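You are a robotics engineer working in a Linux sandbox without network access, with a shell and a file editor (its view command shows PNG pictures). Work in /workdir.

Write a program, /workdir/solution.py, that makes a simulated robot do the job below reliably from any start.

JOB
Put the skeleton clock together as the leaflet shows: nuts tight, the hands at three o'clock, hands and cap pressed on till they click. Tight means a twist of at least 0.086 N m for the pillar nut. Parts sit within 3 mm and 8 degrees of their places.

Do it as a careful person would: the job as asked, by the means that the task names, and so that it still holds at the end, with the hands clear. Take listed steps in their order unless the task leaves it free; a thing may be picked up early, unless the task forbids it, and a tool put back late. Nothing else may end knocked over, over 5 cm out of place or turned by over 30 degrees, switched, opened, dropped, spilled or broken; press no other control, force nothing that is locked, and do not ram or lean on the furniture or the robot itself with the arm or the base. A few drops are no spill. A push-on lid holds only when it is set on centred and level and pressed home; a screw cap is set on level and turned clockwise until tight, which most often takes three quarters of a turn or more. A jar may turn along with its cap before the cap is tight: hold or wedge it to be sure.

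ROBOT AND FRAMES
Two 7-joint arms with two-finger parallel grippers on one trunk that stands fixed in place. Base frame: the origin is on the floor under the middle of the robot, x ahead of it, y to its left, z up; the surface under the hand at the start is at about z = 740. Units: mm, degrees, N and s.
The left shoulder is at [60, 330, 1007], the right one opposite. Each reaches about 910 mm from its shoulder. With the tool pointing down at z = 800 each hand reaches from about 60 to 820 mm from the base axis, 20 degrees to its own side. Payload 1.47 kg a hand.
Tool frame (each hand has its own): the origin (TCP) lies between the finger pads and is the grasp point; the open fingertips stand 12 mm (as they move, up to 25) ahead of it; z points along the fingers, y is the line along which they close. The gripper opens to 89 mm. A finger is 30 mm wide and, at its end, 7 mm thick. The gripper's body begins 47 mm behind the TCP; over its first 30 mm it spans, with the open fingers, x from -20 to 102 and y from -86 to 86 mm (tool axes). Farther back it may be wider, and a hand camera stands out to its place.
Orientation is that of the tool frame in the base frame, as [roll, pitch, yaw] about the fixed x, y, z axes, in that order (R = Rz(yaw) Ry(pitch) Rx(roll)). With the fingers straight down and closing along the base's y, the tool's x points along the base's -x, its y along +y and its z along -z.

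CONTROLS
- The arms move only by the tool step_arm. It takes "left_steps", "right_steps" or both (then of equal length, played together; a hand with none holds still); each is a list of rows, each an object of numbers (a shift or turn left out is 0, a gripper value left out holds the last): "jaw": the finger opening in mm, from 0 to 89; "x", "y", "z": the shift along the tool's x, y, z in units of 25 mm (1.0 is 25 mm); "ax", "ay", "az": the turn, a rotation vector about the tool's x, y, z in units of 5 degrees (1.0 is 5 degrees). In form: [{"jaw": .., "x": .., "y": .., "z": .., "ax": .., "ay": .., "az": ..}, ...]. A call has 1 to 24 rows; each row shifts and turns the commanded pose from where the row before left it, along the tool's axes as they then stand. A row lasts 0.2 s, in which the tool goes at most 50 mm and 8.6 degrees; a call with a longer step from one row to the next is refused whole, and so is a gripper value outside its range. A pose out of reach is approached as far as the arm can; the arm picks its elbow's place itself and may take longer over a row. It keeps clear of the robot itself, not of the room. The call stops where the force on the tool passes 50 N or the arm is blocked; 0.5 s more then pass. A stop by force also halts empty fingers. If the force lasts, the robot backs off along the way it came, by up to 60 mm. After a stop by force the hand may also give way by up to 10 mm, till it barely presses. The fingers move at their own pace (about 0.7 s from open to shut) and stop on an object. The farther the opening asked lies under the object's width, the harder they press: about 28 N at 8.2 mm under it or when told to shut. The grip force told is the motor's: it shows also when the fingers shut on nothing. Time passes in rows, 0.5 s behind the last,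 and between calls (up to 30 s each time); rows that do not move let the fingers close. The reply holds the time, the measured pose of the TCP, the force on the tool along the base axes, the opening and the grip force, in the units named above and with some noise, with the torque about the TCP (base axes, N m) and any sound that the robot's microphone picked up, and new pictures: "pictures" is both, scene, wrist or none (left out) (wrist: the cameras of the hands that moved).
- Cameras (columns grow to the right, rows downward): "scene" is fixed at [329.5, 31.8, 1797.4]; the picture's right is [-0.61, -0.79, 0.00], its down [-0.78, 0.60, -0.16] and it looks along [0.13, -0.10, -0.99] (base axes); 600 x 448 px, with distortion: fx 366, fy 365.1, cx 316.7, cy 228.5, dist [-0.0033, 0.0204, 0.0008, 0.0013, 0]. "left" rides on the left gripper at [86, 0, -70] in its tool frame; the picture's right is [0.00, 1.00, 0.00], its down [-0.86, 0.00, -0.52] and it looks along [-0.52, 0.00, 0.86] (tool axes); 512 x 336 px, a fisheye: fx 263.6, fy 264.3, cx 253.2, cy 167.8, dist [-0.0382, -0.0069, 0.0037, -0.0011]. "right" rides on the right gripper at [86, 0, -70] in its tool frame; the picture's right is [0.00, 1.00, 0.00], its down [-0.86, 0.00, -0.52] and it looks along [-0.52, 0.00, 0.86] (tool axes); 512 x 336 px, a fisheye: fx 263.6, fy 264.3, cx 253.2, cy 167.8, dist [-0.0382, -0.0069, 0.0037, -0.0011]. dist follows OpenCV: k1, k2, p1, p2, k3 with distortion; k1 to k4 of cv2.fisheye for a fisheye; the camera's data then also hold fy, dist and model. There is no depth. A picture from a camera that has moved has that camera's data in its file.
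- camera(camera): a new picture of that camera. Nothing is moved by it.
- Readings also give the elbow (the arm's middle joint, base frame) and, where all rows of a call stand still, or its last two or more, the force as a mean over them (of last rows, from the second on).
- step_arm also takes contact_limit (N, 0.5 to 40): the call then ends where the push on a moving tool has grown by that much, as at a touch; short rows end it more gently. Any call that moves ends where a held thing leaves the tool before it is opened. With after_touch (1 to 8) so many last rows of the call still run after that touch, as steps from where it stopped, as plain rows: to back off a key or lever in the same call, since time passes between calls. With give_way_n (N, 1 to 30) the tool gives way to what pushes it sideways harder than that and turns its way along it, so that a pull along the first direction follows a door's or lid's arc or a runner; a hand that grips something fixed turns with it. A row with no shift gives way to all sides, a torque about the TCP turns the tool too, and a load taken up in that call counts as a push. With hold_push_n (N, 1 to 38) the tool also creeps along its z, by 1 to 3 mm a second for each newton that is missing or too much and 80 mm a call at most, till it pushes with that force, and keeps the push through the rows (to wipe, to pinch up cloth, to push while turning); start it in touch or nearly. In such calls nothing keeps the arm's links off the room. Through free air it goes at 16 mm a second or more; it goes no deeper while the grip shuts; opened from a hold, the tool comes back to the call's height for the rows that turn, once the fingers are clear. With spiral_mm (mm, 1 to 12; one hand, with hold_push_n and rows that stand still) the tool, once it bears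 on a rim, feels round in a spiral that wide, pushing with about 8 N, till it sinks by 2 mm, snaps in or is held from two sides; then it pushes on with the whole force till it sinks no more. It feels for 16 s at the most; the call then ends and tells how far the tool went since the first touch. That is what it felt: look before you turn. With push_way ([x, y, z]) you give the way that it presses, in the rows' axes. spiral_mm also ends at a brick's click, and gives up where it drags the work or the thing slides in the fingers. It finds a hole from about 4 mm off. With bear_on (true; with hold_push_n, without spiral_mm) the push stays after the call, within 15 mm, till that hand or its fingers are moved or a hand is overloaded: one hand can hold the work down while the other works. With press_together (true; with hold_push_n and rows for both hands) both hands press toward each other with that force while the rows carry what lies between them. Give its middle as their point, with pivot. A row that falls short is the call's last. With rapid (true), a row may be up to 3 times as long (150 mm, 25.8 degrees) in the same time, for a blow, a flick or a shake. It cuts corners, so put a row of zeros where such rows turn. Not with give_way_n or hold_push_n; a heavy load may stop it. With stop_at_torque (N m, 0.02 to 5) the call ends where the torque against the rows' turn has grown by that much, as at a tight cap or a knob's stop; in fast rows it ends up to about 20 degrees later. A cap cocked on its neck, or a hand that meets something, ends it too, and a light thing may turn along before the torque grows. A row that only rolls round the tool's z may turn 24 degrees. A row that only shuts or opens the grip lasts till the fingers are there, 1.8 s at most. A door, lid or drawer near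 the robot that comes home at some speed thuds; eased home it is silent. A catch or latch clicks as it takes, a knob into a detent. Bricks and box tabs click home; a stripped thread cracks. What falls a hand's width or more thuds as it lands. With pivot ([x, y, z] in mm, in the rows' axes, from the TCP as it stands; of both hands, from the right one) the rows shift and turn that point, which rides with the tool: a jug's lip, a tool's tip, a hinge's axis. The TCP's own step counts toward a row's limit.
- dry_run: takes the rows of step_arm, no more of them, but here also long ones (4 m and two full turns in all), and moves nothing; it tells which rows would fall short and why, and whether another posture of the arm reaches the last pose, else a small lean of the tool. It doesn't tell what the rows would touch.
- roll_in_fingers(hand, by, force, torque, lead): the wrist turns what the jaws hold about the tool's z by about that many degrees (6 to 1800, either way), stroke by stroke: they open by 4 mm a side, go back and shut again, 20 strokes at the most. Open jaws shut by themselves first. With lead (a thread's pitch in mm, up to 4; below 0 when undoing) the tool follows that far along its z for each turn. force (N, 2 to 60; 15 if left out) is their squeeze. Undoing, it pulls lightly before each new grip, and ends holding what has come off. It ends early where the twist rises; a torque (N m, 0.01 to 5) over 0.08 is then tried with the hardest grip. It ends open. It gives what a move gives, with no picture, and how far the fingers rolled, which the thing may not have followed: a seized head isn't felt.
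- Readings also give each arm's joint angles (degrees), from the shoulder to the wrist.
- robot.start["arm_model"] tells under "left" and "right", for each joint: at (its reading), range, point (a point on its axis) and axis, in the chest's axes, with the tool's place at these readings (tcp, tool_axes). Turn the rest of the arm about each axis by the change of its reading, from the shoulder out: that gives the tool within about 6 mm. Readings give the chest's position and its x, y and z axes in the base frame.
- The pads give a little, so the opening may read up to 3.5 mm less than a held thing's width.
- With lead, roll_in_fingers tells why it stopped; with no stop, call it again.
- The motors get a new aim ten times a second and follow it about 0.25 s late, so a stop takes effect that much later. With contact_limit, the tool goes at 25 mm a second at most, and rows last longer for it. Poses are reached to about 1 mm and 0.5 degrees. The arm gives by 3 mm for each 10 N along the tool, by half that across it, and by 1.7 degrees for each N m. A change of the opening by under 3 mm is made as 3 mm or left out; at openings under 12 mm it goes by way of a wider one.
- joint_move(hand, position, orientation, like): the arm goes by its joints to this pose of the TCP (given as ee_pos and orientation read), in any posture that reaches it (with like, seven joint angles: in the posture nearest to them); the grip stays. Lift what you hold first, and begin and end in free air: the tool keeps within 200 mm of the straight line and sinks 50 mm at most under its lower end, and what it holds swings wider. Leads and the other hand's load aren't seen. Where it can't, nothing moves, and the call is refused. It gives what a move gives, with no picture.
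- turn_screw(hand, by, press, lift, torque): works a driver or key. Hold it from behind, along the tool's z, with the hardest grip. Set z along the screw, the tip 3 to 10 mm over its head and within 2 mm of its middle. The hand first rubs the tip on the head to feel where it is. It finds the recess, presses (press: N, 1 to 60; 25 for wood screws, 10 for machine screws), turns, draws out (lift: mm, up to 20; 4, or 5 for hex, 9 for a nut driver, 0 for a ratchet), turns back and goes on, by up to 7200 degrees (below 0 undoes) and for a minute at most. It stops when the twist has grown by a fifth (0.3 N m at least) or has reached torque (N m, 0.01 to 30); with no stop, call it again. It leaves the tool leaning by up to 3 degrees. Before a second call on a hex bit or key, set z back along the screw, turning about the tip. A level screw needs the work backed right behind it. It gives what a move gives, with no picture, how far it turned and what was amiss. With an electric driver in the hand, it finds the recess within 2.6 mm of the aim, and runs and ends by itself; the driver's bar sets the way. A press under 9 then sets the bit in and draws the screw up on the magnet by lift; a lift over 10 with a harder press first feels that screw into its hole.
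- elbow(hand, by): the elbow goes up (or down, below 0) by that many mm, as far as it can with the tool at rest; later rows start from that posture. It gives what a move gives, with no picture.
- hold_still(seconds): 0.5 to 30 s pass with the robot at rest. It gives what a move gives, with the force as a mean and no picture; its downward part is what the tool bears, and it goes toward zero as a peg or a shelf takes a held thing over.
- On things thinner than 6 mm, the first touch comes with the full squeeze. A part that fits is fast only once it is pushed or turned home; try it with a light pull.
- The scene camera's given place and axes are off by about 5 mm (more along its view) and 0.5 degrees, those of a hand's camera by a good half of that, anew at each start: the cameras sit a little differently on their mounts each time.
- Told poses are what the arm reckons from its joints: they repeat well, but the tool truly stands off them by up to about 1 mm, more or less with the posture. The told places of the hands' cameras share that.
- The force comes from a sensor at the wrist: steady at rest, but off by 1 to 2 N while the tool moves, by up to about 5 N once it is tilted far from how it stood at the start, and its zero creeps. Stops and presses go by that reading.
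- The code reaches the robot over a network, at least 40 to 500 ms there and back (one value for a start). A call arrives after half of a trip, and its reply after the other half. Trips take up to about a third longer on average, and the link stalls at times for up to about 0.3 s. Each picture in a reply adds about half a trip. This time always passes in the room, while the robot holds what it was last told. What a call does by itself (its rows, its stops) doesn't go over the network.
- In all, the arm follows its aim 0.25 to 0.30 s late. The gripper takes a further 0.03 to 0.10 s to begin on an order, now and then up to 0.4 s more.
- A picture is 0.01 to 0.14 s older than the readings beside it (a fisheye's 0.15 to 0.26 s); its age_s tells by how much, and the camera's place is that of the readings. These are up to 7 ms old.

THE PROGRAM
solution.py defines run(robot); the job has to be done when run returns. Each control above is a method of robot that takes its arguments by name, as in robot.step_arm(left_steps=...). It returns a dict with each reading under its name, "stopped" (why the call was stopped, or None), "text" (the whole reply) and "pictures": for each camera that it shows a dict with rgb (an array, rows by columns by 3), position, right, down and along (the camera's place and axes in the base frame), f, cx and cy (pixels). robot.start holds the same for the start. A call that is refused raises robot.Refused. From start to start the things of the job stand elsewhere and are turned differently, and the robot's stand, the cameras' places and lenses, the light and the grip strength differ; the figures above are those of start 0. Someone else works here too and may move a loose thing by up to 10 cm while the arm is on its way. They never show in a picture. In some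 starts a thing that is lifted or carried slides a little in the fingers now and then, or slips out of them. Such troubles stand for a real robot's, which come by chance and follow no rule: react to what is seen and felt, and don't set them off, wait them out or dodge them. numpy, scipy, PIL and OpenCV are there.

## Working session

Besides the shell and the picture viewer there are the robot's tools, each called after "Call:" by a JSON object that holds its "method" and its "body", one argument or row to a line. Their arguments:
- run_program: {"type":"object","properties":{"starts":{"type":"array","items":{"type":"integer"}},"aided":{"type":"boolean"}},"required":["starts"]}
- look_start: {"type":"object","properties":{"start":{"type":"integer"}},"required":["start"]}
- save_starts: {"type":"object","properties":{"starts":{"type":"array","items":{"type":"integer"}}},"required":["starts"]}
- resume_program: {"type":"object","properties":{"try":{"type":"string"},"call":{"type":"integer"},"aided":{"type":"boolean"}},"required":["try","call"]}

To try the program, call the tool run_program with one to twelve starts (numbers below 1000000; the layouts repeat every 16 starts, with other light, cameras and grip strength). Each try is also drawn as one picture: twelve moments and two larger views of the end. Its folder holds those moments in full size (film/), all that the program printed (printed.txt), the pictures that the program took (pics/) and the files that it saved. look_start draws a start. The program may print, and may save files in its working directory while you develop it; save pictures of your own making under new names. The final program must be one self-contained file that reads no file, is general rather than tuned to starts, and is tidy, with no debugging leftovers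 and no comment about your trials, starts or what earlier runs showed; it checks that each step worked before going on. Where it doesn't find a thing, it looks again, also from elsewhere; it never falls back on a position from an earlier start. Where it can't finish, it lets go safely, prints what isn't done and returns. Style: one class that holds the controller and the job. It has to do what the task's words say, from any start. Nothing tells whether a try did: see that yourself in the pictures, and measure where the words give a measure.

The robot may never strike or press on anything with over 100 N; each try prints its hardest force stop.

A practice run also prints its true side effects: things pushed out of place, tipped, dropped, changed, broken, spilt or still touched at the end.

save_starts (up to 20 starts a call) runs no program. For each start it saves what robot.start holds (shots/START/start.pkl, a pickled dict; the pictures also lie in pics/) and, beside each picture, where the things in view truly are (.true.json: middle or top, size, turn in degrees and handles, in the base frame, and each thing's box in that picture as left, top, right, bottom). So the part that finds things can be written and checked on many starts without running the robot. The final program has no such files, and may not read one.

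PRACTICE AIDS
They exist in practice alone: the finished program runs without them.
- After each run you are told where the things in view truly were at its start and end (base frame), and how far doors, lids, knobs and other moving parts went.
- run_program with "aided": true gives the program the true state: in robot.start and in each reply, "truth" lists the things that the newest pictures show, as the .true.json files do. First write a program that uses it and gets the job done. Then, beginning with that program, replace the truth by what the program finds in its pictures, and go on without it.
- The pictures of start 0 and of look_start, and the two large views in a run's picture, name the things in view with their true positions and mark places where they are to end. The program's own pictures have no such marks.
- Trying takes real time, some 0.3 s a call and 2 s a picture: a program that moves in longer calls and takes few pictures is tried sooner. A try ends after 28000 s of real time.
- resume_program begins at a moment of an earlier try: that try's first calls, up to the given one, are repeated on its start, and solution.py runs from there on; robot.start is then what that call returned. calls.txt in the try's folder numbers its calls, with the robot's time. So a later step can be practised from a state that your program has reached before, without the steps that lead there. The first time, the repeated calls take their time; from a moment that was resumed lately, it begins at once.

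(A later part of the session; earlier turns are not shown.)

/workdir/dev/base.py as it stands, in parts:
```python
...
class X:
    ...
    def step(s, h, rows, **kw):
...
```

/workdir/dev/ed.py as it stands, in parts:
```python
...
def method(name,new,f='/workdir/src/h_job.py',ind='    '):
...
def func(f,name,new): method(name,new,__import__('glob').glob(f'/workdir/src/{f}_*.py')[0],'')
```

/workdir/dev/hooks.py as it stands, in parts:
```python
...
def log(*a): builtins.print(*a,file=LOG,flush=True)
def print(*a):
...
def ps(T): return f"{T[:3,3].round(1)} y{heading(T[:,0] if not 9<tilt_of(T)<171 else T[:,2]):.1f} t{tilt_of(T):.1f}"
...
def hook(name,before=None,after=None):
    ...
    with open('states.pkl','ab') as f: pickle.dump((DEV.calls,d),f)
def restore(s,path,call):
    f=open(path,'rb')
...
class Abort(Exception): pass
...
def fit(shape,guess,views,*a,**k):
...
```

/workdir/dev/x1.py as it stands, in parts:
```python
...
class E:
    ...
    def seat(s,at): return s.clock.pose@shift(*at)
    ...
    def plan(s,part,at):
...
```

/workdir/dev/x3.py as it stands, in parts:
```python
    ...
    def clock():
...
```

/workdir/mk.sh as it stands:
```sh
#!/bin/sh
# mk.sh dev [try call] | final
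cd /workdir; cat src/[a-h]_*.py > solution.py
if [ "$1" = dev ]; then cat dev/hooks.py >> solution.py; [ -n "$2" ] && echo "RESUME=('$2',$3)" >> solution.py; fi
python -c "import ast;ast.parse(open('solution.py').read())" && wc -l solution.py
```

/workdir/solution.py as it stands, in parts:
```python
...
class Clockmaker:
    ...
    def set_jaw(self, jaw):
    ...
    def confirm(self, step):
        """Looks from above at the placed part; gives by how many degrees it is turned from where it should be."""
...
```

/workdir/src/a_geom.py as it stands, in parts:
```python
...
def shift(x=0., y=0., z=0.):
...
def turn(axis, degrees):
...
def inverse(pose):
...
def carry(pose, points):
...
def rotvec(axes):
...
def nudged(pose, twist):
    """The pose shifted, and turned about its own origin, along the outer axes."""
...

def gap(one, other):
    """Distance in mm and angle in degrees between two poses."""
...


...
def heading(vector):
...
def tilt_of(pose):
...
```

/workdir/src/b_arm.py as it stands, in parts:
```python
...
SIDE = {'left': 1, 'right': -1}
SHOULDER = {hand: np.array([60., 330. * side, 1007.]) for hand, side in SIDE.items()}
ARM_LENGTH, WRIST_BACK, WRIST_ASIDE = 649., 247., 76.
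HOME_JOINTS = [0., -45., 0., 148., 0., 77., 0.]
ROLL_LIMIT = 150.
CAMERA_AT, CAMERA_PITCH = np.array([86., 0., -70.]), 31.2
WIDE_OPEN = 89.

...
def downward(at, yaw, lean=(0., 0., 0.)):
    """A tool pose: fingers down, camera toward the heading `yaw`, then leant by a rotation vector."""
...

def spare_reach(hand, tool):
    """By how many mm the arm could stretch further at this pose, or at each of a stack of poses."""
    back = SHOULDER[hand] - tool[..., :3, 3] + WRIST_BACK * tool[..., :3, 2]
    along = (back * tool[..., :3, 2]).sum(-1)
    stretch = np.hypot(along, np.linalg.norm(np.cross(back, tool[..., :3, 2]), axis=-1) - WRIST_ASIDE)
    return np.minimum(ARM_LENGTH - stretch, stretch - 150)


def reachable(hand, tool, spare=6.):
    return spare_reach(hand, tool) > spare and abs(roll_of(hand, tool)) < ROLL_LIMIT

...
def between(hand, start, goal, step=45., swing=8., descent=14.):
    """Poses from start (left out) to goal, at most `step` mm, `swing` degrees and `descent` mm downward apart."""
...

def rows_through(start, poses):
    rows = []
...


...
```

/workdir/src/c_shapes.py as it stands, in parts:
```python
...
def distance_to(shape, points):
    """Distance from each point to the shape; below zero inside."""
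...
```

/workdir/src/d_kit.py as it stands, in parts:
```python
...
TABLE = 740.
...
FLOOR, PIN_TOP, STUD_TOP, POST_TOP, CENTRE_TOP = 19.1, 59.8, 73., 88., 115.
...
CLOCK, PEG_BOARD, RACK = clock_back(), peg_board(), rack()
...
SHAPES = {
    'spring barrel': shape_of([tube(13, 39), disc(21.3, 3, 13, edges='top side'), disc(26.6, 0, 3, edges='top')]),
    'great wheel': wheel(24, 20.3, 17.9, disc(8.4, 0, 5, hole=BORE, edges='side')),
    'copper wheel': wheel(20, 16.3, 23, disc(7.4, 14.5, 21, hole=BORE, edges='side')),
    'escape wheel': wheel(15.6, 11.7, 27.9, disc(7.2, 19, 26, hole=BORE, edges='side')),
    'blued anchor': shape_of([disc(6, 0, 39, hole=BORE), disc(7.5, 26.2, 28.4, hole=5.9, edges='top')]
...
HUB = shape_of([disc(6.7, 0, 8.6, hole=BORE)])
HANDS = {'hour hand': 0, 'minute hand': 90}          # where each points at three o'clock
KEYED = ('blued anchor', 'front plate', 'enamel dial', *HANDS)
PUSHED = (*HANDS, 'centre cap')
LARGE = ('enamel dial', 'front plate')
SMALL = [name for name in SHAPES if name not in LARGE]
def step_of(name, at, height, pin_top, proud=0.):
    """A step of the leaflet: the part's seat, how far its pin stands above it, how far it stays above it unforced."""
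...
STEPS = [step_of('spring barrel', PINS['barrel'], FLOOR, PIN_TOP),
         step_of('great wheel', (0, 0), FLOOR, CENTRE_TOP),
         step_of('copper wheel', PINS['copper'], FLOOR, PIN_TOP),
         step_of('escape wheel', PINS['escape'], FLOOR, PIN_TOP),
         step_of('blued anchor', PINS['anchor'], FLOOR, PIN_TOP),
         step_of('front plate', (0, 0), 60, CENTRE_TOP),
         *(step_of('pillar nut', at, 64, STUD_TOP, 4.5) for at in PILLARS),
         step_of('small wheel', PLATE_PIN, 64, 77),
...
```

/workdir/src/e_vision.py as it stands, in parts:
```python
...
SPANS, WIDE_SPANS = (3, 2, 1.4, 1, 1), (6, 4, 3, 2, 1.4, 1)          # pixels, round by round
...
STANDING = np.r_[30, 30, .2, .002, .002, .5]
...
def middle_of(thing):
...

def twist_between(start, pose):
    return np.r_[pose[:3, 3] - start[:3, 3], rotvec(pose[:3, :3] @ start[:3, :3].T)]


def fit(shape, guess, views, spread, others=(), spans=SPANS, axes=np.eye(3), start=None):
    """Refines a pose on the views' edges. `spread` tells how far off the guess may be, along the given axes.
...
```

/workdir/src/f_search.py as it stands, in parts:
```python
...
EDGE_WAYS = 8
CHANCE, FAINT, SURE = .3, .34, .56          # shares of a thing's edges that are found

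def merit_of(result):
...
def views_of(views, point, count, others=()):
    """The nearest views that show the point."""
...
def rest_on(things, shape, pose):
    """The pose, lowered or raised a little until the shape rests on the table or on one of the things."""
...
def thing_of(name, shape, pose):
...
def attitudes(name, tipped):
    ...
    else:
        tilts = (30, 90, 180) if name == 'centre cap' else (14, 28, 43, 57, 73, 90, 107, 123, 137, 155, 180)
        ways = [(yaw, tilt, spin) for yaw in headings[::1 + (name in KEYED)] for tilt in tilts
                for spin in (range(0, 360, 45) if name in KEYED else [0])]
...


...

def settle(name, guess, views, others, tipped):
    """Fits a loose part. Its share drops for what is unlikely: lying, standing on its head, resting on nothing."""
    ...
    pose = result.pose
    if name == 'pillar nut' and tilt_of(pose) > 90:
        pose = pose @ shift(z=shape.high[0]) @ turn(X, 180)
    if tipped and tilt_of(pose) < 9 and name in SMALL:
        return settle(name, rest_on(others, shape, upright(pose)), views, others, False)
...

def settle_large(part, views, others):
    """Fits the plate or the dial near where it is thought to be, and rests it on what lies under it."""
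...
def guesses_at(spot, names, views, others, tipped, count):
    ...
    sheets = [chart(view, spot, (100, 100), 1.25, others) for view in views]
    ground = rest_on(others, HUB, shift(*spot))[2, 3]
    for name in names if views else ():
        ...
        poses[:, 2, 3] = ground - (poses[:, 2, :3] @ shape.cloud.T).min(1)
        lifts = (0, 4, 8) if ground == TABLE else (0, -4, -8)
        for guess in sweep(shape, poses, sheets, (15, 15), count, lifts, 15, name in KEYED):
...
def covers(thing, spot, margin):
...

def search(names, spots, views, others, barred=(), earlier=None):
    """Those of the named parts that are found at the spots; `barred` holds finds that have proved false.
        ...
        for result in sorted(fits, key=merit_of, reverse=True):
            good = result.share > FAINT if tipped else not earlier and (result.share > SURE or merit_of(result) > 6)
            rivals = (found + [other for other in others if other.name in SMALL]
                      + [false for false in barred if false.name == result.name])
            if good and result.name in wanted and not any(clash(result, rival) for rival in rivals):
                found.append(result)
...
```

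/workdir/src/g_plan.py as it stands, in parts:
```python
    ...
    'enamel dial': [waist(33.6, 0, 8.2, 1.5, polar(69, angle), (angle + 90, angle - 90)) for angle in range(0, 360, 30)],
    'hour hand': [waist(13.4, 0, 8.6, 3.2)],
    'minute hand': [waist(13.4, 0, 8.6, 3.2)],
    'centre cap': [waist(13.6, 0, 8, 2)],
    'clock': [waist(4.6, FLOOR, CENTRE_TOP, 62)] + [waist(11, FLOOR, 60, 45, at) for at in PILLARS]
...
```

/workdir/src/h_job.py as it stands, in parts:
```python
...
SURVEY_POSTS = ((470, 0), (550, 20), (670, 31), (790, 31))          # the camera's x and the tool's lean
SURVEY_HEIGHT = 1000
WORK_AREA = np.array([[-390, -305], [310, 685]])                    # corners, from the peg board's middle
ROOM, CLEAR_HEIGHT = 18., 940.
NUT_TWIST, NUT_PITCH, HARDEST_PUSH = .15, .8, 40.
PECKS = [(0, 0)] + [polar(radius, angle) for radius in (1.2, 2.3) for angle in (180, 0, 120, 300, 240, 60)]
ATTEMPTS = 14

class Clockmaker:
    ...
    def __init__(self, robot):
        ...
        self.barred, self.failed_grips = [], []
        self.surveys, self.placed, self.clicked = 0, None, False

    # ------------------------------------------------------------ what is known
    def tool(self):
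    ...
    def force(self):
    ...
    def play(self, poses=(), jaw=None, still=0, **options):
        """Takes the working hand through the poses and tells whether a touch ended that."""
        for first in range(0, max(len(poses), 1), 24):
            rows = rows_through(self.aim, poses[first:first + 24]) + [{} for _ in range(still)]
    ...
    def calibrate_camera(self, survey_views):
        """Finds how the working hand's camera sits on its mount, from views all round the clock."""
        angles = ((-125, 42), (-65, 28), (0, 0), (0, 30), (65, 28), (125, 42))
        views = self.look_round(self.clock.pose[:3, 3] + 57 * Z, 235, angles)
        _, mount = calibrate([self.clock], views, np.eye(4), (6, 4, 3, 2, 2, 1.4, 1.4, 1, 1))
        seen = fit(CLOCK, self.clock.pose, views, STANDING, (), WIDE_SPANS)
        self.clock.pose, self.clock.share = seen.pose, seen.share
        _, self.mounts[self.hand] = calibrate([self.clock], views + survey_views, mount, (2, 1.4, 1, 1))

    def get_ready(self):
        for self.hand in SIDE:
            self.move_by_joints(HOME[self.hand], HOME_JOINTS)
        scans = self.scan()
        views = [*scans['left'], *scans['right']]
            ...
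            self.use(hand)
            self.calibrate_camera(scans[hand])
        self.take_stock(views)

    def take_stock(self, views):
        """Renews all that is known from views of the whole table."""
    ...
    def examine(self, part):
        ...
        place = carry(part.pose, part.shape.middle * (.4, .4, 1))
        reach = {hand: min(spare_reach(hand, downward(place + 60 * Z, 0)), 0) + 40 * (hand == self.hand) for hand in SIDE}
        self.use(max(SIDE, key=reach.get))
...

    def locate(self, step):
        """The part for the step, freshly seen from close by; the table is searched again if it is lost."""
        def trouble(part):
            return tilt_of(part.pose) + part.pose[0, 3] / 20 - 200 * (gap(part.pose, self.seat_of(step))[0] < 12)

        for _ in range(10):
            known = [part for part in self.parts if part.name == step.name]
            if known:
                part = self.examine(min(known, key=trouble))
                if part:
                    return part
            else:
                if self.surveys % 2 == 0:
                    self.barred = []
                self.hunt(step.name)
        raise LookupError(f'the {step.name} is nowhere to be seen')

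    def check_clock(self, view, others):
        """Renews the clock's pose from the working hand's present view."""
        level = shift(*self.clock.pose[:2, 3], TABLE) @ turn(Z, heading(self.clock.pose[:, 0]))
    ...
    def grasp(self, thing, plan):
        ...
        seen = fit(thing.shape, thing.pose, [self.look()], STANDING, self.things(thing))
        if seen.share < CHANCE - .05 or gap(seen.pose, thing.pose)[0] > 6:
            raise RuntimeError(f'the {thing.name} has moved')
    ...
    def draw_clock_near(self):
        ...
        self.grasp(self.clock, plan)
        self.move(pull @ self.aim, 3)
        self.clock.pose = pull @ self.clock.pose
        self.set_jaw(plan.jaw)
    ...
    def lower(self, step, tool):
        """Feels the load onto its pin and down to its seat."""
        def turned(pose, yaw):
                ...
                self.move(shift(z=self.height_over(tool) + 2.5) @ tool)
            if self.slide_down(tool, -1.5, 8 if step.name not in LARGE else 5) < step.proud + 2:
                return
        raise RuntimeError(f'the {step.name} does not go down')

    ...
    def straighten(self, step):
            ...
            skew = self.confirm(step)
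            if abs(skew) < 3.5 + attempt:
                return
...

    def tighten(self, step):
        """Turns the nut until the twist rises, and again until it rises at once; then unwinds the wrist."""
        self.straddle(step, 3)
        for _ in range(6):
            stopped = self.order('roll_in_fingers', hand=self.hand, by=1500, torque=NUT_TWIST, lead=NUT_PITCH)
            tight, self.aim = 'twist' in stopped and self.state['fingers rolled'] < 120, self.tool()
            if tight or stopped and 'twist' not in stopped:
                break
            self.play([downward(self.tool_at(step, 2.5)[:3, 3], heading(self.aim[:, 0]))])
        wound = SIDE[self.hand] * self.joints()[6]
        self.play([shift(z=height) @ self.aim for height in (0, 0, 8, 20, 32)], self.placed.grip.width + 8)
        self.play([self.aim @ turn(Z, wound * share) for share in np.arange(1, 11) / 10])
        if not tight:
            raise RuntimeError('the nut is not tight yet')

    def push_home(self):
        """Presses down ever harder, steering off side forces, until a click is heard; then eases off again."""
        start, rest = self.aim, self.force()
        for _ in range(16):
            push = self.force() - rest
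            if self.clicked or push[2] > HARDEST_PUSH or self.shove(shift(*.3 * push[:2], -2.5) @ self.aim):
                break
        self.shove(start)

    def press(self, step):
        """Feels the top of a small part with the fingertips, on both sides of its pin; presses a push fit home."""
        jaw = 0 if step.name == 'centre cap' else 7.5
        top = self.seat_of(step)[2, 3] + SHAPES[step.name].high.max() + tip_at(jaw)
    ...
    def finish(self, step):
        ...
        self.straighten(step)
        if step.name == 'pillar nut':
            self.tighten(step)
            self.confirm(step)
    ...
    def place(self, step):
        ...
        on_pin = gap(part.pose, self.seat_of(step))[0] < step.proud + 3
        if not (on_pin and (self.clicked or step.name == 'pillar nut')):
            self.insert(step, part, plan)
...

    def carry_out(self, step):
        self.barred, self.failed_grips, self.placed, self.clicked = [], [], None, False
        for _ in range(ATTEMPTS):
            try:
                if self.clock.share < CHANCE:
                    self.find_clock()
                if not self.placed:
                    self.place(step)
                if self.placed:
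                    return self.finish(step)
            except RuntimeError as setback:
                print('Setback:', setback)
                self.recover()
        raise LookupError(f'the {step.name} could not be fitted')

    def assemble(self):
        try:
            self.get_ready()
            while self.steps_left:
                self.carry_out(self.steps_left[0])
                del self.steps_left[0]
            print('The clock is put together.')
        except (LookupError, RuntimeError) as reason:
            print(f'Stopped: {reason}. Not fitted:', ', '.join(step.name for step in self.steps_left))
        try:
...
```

```bash
cd /workdir; cp -r src /tmp/src_019; cat > /tmp/e1.py <<'E'
import sys; sys.path.insert(0,'dev'); from ed import *
# --- arm
sub('b',"ROLL_LIMIT = 150.\n","ROLL_LIMIT = 150.\nBERTH, BERTH_RADIUS = np.array([340., 330.]), 200.          # where the idle left hand waits, and the room it needs\n")
func('b','spare_reach','''
def spare_reach(hand, tool):
    """By how many mm the arm could go further at this pose, or at each of a stack of poses."""
    tcp, along = tool[..., :3, 3], tool[..., :3, 2]
    wrist = tcp - WRIST_BACK * along
    back = SHOULDER[hand] - wrist
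    stretch = np.hypot((back * along).sum(-1), np.linalg.norm(np.cross(back, along), axis=-1) - WRIST_ASIDE)
    apart = [np.linalg.norm(point[..., :2] - BERTH * (1, -SIDE[hand]), axis=-1) for point in (tcp, wrist)]
    return np.min([ARM_LENGTH - stretch, stretch - 150, np.min(apart, 0) - BERTH_RADIUS], 0)
''')
sub('b','''def rows_through(start, poses):''','''def filled_in(start, poses):
    """The poses, with more put in wherever two lie farther apart than one row may go."""
    for pose in poses:
        count = math.ceil(max(1, *np.divide(gap(start, pose), (48, 8.4))))
        yield from (nudged(start, twist_between(start, pose) * index / count) for index in range(1, count))
        yield pose
        start = pose


def rows_through(start, poses):''')
sub('e','''def twist_between(start, pose):
    return np.r_[pose[:3, 3] - start[:3, 3], rotvec(pose[:3, :3] @ start[:3, :3].T)]


''','')
sub('a','''def gap(one, other):''','''def twist_between(start, pose):
    return np.r_[pose[:3, 3] - start[:3, 3], rotvec(pose[:3, :3] @ start[:3, :3].T)]


def gap(one, other):''')
sub('h','''        for first in range(0, max(len(poses), 1), 24):''','''        poses = list(filled_in(self.aim, poses))
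        for first in range(0, max(len(poses), 1), 24):''')
# --- kit
sub('d',"HANDS = {","NUT = 'pillar nut'\nHANDS = {")
sub('d',"step_of('pillar nut', at","step_of(NUT, at")
# --- grips for the hands
sub('g','''    'hour hand': [waist(13.4, 0, 8.6, 3.2)],
    'minute hand': [waist(13.4, 0, 8.6, 3.2)],
''','''    **{name: [waist(13.4, 0, 8.6),          # to fit it, one fingertip lies over the root of the blade
              waist(13.4, 0, 8.6, 3., spins=[way + side + off for side in (90, -90) for off in range(-30, 31, 15)])]
       for name, way in HANDS.items()},
''')
# --- search
sub('f','''        tilts = (30, 90, 180) if name == 'centre cap' else (14, 28, 43, 57, 73, 90, 107, 123, 137, 155, 180)
''','''        tilts = {'centre cap': (30, 90, 180), NUT: TILTS[:6]}.get(name, TILTS)
''')
sub('f',"CHANCE, FAINT, SURE","TILTS = (14, 28, 43, 57, 73, 90, 107, 123, 137, 155, 180)\nCHANCE, FAINT, SURE")
sub('f','''    if name == 'pillar nut' and tilt_of(pose) > 90:
        pose = pose @ shift(z=shape.high[0]) @ turn(X, 180)
''','')
sub('f','''def settle(name,''','''def turned_over(nut):
    """The other pose that a nut may have, since its two faces look alike."""
    return nut.pose @ shift(z=nut.shape.high.max()) @ turn(X, 180)


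def settle(name,''')
func('f','clash','''
def overlap(one, other, margin):
    """The share of one thing that lies within the other, grown by the margin."""
    return (distance_to(other.shape, carry(inverse(other.pose) @ one.pose, one.shape.cloud)) < margin).mean()


def clash(part, other):
    """Whether the part would take up the same room as the other thing."""
    if other.name == 'clock':
        return overlap(part, other, -.8) > .1
    return other.name in SMALL and max(overlap(part, other, 1.5), overlap(other, part, 1.5)) > .2
''')
sub('f',"def search(names, spots, views, others, barred=(), earlier=None):","def search(names, spots, views, others, barred, faint, earlier=None):")
sub('f','''            good = result.share > FAINT if tipped else not earlier and (result.share > SURE or merit_of(result) > 6)
            rivals = (found + [other for other in others if other.name in SMALL]
                      + [false for false in barred if false.name == result.name])
''','''            good = result.share > faint if tipped else not earlier and (result.share > SURE or merit_of(result) > 6)
            rivals = found + others + [false for false in barred if false.name == result.name]
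''')
# --- job
sub('h','''        self.surveys, self.placed, self.clicked = 0, None, False
''','''        self.surveys, self.faint, self.ready, self.placed, self.clicked = 0, FAINT, False, None, False
''')
sub('h','''        seen = fit(CLOCK, self.clock.pose, views, STANDING, (), WIDE_SPANS)
        self.clock.pose, self.clock.share = seen.pose, seen.share
''','''        seen = fit(CLOCK, self.clock.pose, views, STANDING, (), WIDE_SPANS)
        if seen.share < CHANCE:
            raise RuntimeError('the clock is not where it was')
        self.clock.pose, self.clock.share = seen.pose, seen.share
''')
sub('h','''        for self.hand in SIDE:
            self.move_by_joints(HOME[self.hand], HOME_JOINTS)
''','''        """Surveys the table, calibrates both cameras and finds everything."""
        for hand in SIDE:
            self.hand = hand
            self.move_by_joints(HOME[hand], HOME_JOINTS)
''')
sub('h','''            self.calibrate_camera(scans[hand])
        self.take_stock(views)
''','''            self.calibrate_camera(scans[hand])
        self.take_stock(views)
        self.ready = True
''')
method('review','''
    def spots_on_clock(self):
        """Places all over the clock, on each level where something may come to lie."""
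        top = max(solid.high for solid in self.clock.shape.solids if solid.hole)  if len(self.steps_left) < len(STEPS) else 0
        return [carry(self.clock.pose, (x, y, level + 4)) for level in (FLOOR, 40, 64, 88) if level < max(top + 1, 20)
                for x, y in itertools.product(range(-72, 73, 36), repeat=2) if math.hypot(x, y) < 90]

    def review(self, views, centre, half, names=()):
        """Checks the small parts known in an area, then looks there for those gone and the named ones, if missing."""
        names = list(names)
        for part in self.parts:
            close = views_of(views, middle_of(part), 4, [self.clock])
            if part.name in SMALL and len(close) > 1 and (np.abs(middle_of(part)[:2] - centre) < half).all():
                self.forget(part)
                result = settle(part.name, part.pose, close, self.things(), tilt_of(part.pose) > 9)
                if result.share > min(self.faint, .8 * part.share):
                    self.parts.append(result)
                else:
                    names.append(part.name)
        wanted = [name for name in self.missing() if name in names and name in SMALL]
        if wanted:
            spots = self.spots_in(views, centre, half)
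            self.parts += search(wanted, spots, views, self.things(), self.barred, self.faint)
''')
method('examine','''
    def hand_for(self, place):
        """The working hand if it reaches the place, or else the one that comes nearer."""
        return max(SIDE, key=lambda hand: min(spare_reach(hand, downward(place, 0)), 0) + 40 * (hand == self.hand))

    def examine(self, part):
        """Looks closely where a part is thought to be. Gives it as now seen, or None if it isn't there."""
        place = carry(part.pose, part.shape.middle * (.4, .4, 1))
        self.use(self.hand_for(place + 60 * Z))
        views = self.look_round(place, 175 + 60 * (part.name in LARGE))
        self.forget(part)
        if part.name in LARGE:
            seen = [settle_large(part, views, self.things())]
        else:
            self.review(views, place[:2], (75, 75))
            foot = np.r_[place[:2], max(carry(part.pose, part.shape.cloud)[:, 2].min() + 2, TABLE + 10)]
            spots = [foot] + self.spots_in(views, place[:2], (34, 34))[:3]
            seen = search([part.name], spots, views, self.things(), self.barred, self.faint, part)
        if seen and seen[0].share > self.faint:
            if part.name == NUT and seen[0].pose[:3, 2] @ part.pose[:3, 2] < 0:
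                seen[0].pose = turned_over(seen[0])
            self.parts += seen
            return seen[0]
        self.barred.append(part)
        self.review(views, place[:2], (140, 140), [part.name])
        return None
''')
method('hunt','''
    def known(self, name):
        return [part for part in self.parts if part.name == name]

    def hunt(self, name):
        """Searches the table for a part, then the clock, then closely the places that nothing accounts for."""
        views, (low, high) = sum(self.scan().values(), []), self.work_area()
        self.take_stock(views)
        if name in LARGE or self.known(name):
            return
        spots = [spot for spot in self.spots_in(views, (low + high) / 2, (high - low) / 2)
                 if not any(covers(part, spot, 9) for part in self.parts)]
        self.use(self.hand_for(self.clock.pose[:3, 3] + 200 * Z))
        views = self.look_round(self.clock.pose[:3, 3] + 40 * Z, 235, ALL_ROUND)
        self.parts += search([name], self.spots_on_clock(), views, self.things(), self.barred, self.faint)
        for _ in range(4):
            if spots and not self.known(name):
                self.examine(thing_of(name, SHAPES[name], shift(*spots[0][:2], TABLE)))
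                spots = [spot for spot in spots if np.linalg.norm(spot - spots[0]) > 60]
''')
method('locate','''
    def locate(self, step):
        """The part for the step, freshly seen from close by. If it is lost, ever fainter traces of it will do."""
        def trouble(part):
            on_pin = np.linalg.norm((part.pose - self.seat_of(step))[:2, 3]) < 6
            return tilt_of(part.pose) + part.pose[0, 3] / 20 - 400 * on_pin

        for _ in range(12):
            if self.known(step.name):
                part = self.examine(min(self.known(step.name), key=trouble))
                if part:
                    return part
            else:
                self.hunt(step.name)
                if not self.known(step.name):
                    self.barred = []
            self.faint = max(self.faint - .02, FAINT - .1)
        raise LookupError(f'the {step.name} is nowhere to be seen')
''')
sub('h',"        angles = ((-125, 42), (-65, 28), (0, 0), (0, 30), (65, 28), (125, 42))\n        views = self.look_round(self.clock.pose[:3, 3] + 57 * Z, 235, angles)","        views = self.look_round(self.clock.pose[:3, 3] + 57 * Z, 235, ALL_ROUND)")
sub('h',"SURVEY_HEIGHT = 1000\n","SURVEY_HEIGHT = 1000\nALL_ROUND = ((-125, 42), (-65, 28), (0, 0), (0, 30), (65, 28), (125, 42))\n")
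sub('h',"if seen.share < CHANCE - .05 or gap","if seen.share < self.faint - .1 or gap")
sub('h',"        self.move(pull @ self.aim, 3)\n","        self.play(between(hand, self.aim, pull @ self.aim, 3), still=2)\n")
sub('h','''        """Feels the load onto its pin and down to its seat."""''','''        """Feels the load onto its pin and down to its seat; gives how far above that it stays."""''')
sub('h','''            if self.slide_down(tool, -1.5, 8 if step.name not in LARGE else 5) < step.proud + 2:
                return
''','''            height = self.slide_down(tool, -1.5, 8 if step.name not in LARGE else 5)
            if height < step.proud + 2:
                return height
''')
method('insert','''
    def reject_nut(self, nut):
        """A nut only takes its thread with the right face up."""
        nut.pose, self.placed = turned_over(nut), None
        raise RuntimeError('the nut is upside down')

    def insert(self, step, part, plan):
        self.pick(part, plan)
        self.clicked = False
        height = self.lower(step, self.line_up(step, plan.fitting))
        if step.name in HANDS:
            self.push_home()
        self.release().pose = self.seat_of(step)
        if step.name == NUT and height < step.proud / 2:
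            self.rise(30)
            self.reject_nut(part)
''')
sub('h','''            if abs(skew) < 3.5 + attempt:''','''            if abs(skew) < 3.5 + attempt + 2 * self.clicked:''')
method('tighten','''
    def tighten(self, step):
        """Turns the nut until the twist rises, and again until it rises at once; then unwinds the wrist."""
        self.straddle(step, 3)
        stops = []
        for _ in range(5):
            stops.append(self.order('roll_in_fingers', hand=self.hand, by=1500, torque=NUT_TWIST, lead=NUT_PITCH))
            tight, self.aim = 'twist' in stops[-1] and self.state['fingers rolled'] < 120, self.tool()
            if tight or stops[-1] and 'twist' not in stops[-1]:
                break
            self.play([downward(self.tool_at(step, 2.5)[:3, 3], heading(self.aim[:, 0]))])
        wound = SIDE[self.hand] * self.joints()[6]
        self.play([shift(z=height) @ self.aim for height in (0, 0, 8, 20, 32)], self.placed.grip.width + 8)
        self.play([self.aim @ turn(Z, wound * share) for share in (.5, 1)])
        if not any(stops):
            self.reject_nut(self.placed.part)
        if not tight:
            raise RuntimeError('the nut is not tight yet')
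''')
method('push_home','''
    def push_home(self):
        """Presses down ever harder, steering off side forces, until a click is heard; then eases off again."""
        start, top, rest = self.aim, self.tool(), self.force()
        for _ in range(16):
            push = self.force() - rest
            if self.clicked or push[2] > HARDEST_PUSH or self.height_over(top) < -5:
                break
            if self.shove(shift(*.3 * push[:2], -2.5) @ self.aim):
                break
        self.shove(shift(z=min(self.height_over(top) + 1, 0)) @ start)
''')
sub('h',"        if step.name == 'pillar nut':\n","        if step.name == NUT:\n")
sub('h',"step.name == 'pillar nut')","step.name == NUT)")
method('carry_out','''
    def carry_out(self, step):
        """Tries the step until it is done; after every third setback the other hand takes over if it can."""
        self.barred, self.failed_grips, self.faint, self.placed, self.clicked = [], [], FAINT, None, False
        setbacks = 0
        for _ in range(ATTEMPTS):
            try:
                if not self.ready:
                    self.get_ready()
                if setbacks > 2:
                    setbacks = 0
                    self.use(next(hand for hand in SIDE if hand != self.hand))
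                if self.clock.share < CHANCE:
                    self.find_clock()
                if not self.placed:
                    self.place(step)
                if self.placed:
                    return self.finish(step)
            except (RuntimeError, ValueError) as setback:
                print('Setback:', setback)
                setbacks += 1
                self.recover()
        raise LookupError(f'the {step.name} could not be fitted')
''')
sub('h','''            self.get_ready()
            while self.steps_left:''','''            while self.steps_left:''')
sub('h',"except (LookupError, RuntimeError) as reason:","except LookupError as reason:")
sub('h',"ATTEMPTS = 14","ATTEMPTS = 20")
E
python /tmp/e1.py && ./mk.sh dev; grep -n "def spots_on_clock" -A6 src/h_job.py
```

```text
1905 solution.py
278:    def spots_on_clock(self):
279-        """Places all over the clock, on each level where something may come to lie."""
280-        top = max(solid.high for solid in self.clock.shape.solids if solid.hole)  if len(self.steps_left) < len(STEPS) else 0
281-        return [carry(self.clock.pose, (x, y, level + 4)) for level in (FLOOR, 40, 64, 88) if level < max(top + 1, 20)
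282-                for x, y in itertools.product(range(-72, 73, 36), repeat=2) if math.hypot(x, y) < 90]
283-
284-    def review(self, views, centre, half, names=()):
```

```bash
cd /workdir; cat > /tmp/e2.py <<'E'
import sys; sys.path.insert(0,'dev'); from ed import *
method('spots_on_clock','''
    def spots_on_clock(self):
        """Places all over the clock, 10 mm above each level where something may come to lie."""
        names = [step.name for step in self.steps_left]
        levels = [level for name, level in LEVELS.items() if name not in names]
        return [carry(self.clock.pose, (x, y, level + 10)) for level in levels
                for x, y in itertools.product(range(-72, 73, 36), repeat=2) if math.hypot(x, y) < 90]
''')
sub('d',"LARGE = (","LEVELS = {'clock': FLOOR, 'great wheel': 37, 'front plate': 64, 'enamel dial': 88}\nLARGE = (")
sub('h',"max(carry(part.pose, part.shape.cloud)[:, 2].min() + 2, TABLE + 10)]","carry(part.pose, part.shape.cloud)[:, 2].min() + 10]")
sub('f',"ground = rest_on(others, HUB, shift(*spot))[2, 3]","ground = max(rest_on(others, HUB, shift(*spot))[2, 3], spot[2] - 10)")
sub('f',"lifts = (0, 4, 8) if ground == TABLE else (0, -4, -8)","lifts = (0, 4, 8) if ground < TABLE + 4 else (4, 0, -4, -8)")
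E
python /tmp/e2.py; grep -n "search(\|FAINT" src/*.py dev/hooks.py | cut -c1-170
cat > dev/x5.py <<'E'
# short test: nuts, then hands and cap
STEPS=[STEPS[i] for i in (13,14,12,6,7,8)]+[s for i,s in enumerate(STEPS) if i not in (13,14,12,6,7,8)]
def _stop(s,st):
    if st.name=='spring barrel': raise Abort()
hook('place',before=_stop)
E
sed -n 1,200p runs/019_start26/printed.txt | tail -5
```

```text
src/f_search.py:7:CHANCE, FAINT, SURE = .3, .34, .56          # shares of a thing's edges that are found
src/f_search.py:288:def search(names, spots, views, others, barred, faint, earlier=None):
src/h_job.py:26:        self.surveys, self.faint, self.ready, self.placed, self.clicked = 0, FAINT, False, None, False
src/h_job.py:264:            if name in found and found[name].share > FAINT:
src/h_job.py:300:            self.parts += search(wanted, spots, views, self.things(), self.barred, self.faint)
src/h_job.py:318:            seen = search([part.name], spots, views, self.things(), self.barred, self.faint, part)
src/h_job.py:341:        self.parts += search([name], self.spots_on_clock(), views, self.things(), self.barred, self.faint)
src/h_job.py:362:            self.faint = max(self.faint - .02, FAINT - .1)
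src/h_job.py:745:        self.barred, self.failed_grips, self.faint, self.placed, self.clicked = [], [], FAINT, None, False
aborted at pillar nut
[c588 t3795 cpu87] setbacks 7
```

```bash
cd /workdir; cat > dev/x5.py <<'E'
# short test: minute hand, cap, one nut that is first turned over on purpose
I=(13,14,6)
STEPS=[STEPS[i] for i in I]+[s for i,s in enumerate(STEPS) if i not in I]
def _stop(s,st):
    if st.name=='spring barrel': raise Abort()
hook('place',before=_stop)
def _flip(s,r,st):
    if st.name==NUT and not hasattr(DEV,'flipped'):
        DEV.flipped=1;r.pose=turned_over(r);s.parts=[p for p in s.parts if p.name!=NUT or p is r];s.missing=lambda:[]
hook('locate',after=_flip)
def _twist(s,r,st):
    if st.name=='minute hand' and s.clock.pose[1,3]<100:
        s.straddle(st,1);s.set_jaw(0);a=s.aim
        for k in range(1,6):
            s.play([a@turn(Z,3*k)],still=2);log('  twist',3*k,ps(s.tool()),s.state[s.hand+'_moment'])
        log('  after twist',s.confirm(st),ps(s.clock.pose))
hook('finish',after=_twist)
E
./mk.sh dev; cat dev/x5.py >> solution.py; sed -i 's/^def restore(s,path,call):/def restore(s,path,call):\n    s.ready=True/' dev/hooks.py
```

```text
1907 solution.py
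```

Call:
{"method": "run_program", "body": {
  "starts": [10,9],
  "aided": true
}}

```text
start 10: the program ran to its end; ended at 437 s after 210 calls; force stops 0; side effects: none; picture: runs/020_start10/film.png
truly, at the start (base frame, mm): clock back middle [622.0, 158.0, 797.0], turned -87.0 degrees; spring barrel middle [712.0, -225.0, 760.0], turned 87.0 degrees; great wheel middle [767.0, 156.0, 759.0], turned 80.0 degrees; copper wheel middle [543.0, -29.0, 767.0], turned -106.0 degrees; escape wheel middle [750.0, -159.0, 759.0], turned 95.0 degrees; blued anchor middle [812.0, -197.0, 759.0], turned -78.0 degrees; front plate middle [720.0, 418.0, 760.0], turned -80.0 degrees; small wheel middle [539.0, -89.0, 755.0], turned -63.0 degrees; hour wheel middle [693.0, -64.0, 760.0], turned 97.0 degrees; enamel dial middle [561.0, 391.0, 756.0], turned -80.0 degrees; pillar nut middle [610.0, 37.0, 750.0], turned 1.0 degrees; pillar nut middle [606.0, -25.0, 753.0], turned -7.0 degrees; pillar nut middle [490.0, -116.0, 746.0], turned 168.0 degrees; hour hand middle [471.0, 43.0, 744.0], turned -15.0 degrees; minute hand middle [787.0, 133.0, 744.0], turned -3.0 degrees; centre cap middle [565.0, -151.0, 747.0], turned -5.0 degrees
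truly, at the end (base frame, mm): clock back middle [622.0, 158.0, 797.0], turned -87.0 degrees; spring barrel middle [712.0, -225.0, 760.0], turned 87.0 degrees; great wheel middle [764.0, 157.0, 759.0], turned 81.0 degrees; copper wheel middle [543.0, -29.0, 767.0], turned -106.0 degrees; escape wheel middle [750.0, -159.0, 759.0], turned 95.0 degrees; blued anchor middle [812.0, -197.0, 759.0], turned -78.0 degrees; front plate middle [720.0, 418.0, 760.0], turned -80.0 degrees; small wheel middle [539.0, -89.0, 755.0], turned -63.0 degrees; hour wheel middle [693.0, -64.0, 760.0], turned 97.0 degrees; enamel dial middle [561.0, 391.0, 756.0], turned -80.0 degrees; pillar nut middle [610.0, 37.0, 750.0], turned 1.0 degrees; pillar nut middle [606.0, -25.0, 753.0], turned -7.0 degrees; pillar nut middle [426.0, -84.0, 750.0], turned -119.0 degrees; hour hand middle [471.0, 43.0, 744.0], turned -15.0 degrees; minute hand middle [656.0, 160.0, 843.0], turned -87.0 degrees; centre cap middle [622.0, 158.0, 854.0], turned -17.0 degrees
e "solution.py", line 1871, in <lambda>
    hook('locate',before=lambda s,n:(save(s),log('==',n.name,stamp(s))))
                                     ~~~~^^^
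  File "solution.py", line 1861, in save
    with open('states.pkl','ab') as f: pickle.dump((DEV.calls,d),f)
                                       ~~~~~~~~~~~^^^^^^^^^^^^^^^^^
AttributeError: Can't get local object '_flip.<locals>.<lambda>'

[c210 t437 cpu38] setbacks 0

start 9: the program ran to its end; ended at 361 s after 189 calls; force stops 0; side effects: none; picture: runs/020_start9/film.png
truly, at the start (base frame, mm): clock back middle [541.0, -50.0, 797.0], turned 88.0 degrees; spring barrel middle [717.0, -69.0, 760.0], turned -14.0 degrees; great wheel middle [797.0, -193.0, 767.0], turned 75.0 degrees; copper wheel middle [779.0, -395.0, 759.0], turned 74.0 degrees; escape wheel middle [475.0, -322.0, 759.0], turned 179.0 degrees; blued anchor middle [799.0, -138.0, 748.0], turned 1.0 degrees; front plate middle [700.0, 193.0, 760.0], turned -94.0 degrees; small wheel middle [682.0, 66.0, 747.0], turned -33.0 degrees; hour wheel middle [706.0, -368.0, 752.0], turned -98.0 degrees; enamel dial middle [539.0, 204.0, 756.0], turned -94.0 degrees; pillar nut middle [622.0, -177.0, 753.0], turned 140.0 degrees; pillar nut middle [610.0, -228.0, 753.0], turned -126.0 degrees; pillar nut middle [593.0, -325.0, 753.0], turned -29.0 degrees; hour hand middle [454.0, -225.0, 744.0], turned -109.0 degrees; minute hand middle [798.0, -72.0, 744.0], turned -12.0 degrees; centre cap middle [526.0, -377.0, 747.0], turned -28.0 degrees
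truly, at the end (base frame, mm): clock back middle [541.0, -50.0, 797.0], turned 88.0 degrees; spring barrel middle [717.0, -69.0, 760.0], turned -14.0 degrees; great wheel middle [797.0, -193.0, 767.0], turned 75.0 degrees; copper wheel middle [779.0, -395.0, 759.0], turned 74.0 degrees; escape wheel middle [475.0, -322.0, 759.0], turned 179.0 degrees; blued anchor middle [799.0, -138.0, 748.0], turned 1.0 degrees; front plate middle [700.0, 193.0, 760.0], turned -94.0 degrees; small wheel middle [682.0, 66.0, 747.0], turned -33.0 degrees; hour wheel middle [706.0, -368.0, 752.0], turned -98.0 degrees; enamel dial middle [539.0, 204.0, 756.0], turned -94.0 degrees; pillar nut middle [622.0, -177.0, 753.0], turned 140.0 degrees; pillar nut middle [610.0, -228.0, 753.0], turned -126.0 degrees; pillar nut middle [576.0, -429.0, 750.0], turned 90.0 degrees; hour hand middle [454.0, -225.0, 744.0], turned -109.0 degrees; minute hand middle [507.0, -48.0, 843.0], turned 87.0 degrees; centre cap middle [541.0, -50.0, 854.0], turned 0.0 degrees
e "solution.py", line 1871, in <lambda>
    hook('locate',before=lambda s,n:(save(s),log('==',n.name,stamp(s))))
                                     ~~~~^^^
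  File "solution.py", line 1861, in save
    with open('states.pkl','ab') as f: pickle.dump((DEV.calls,d),f)
                                       ~~~~~~~~~~~^^^^^^^^^^^^^^^^^
AttributeError: Can't get local object '_flip.<locals>.<lambda>'

[c189 t361 cpu51] setbacks 0
```

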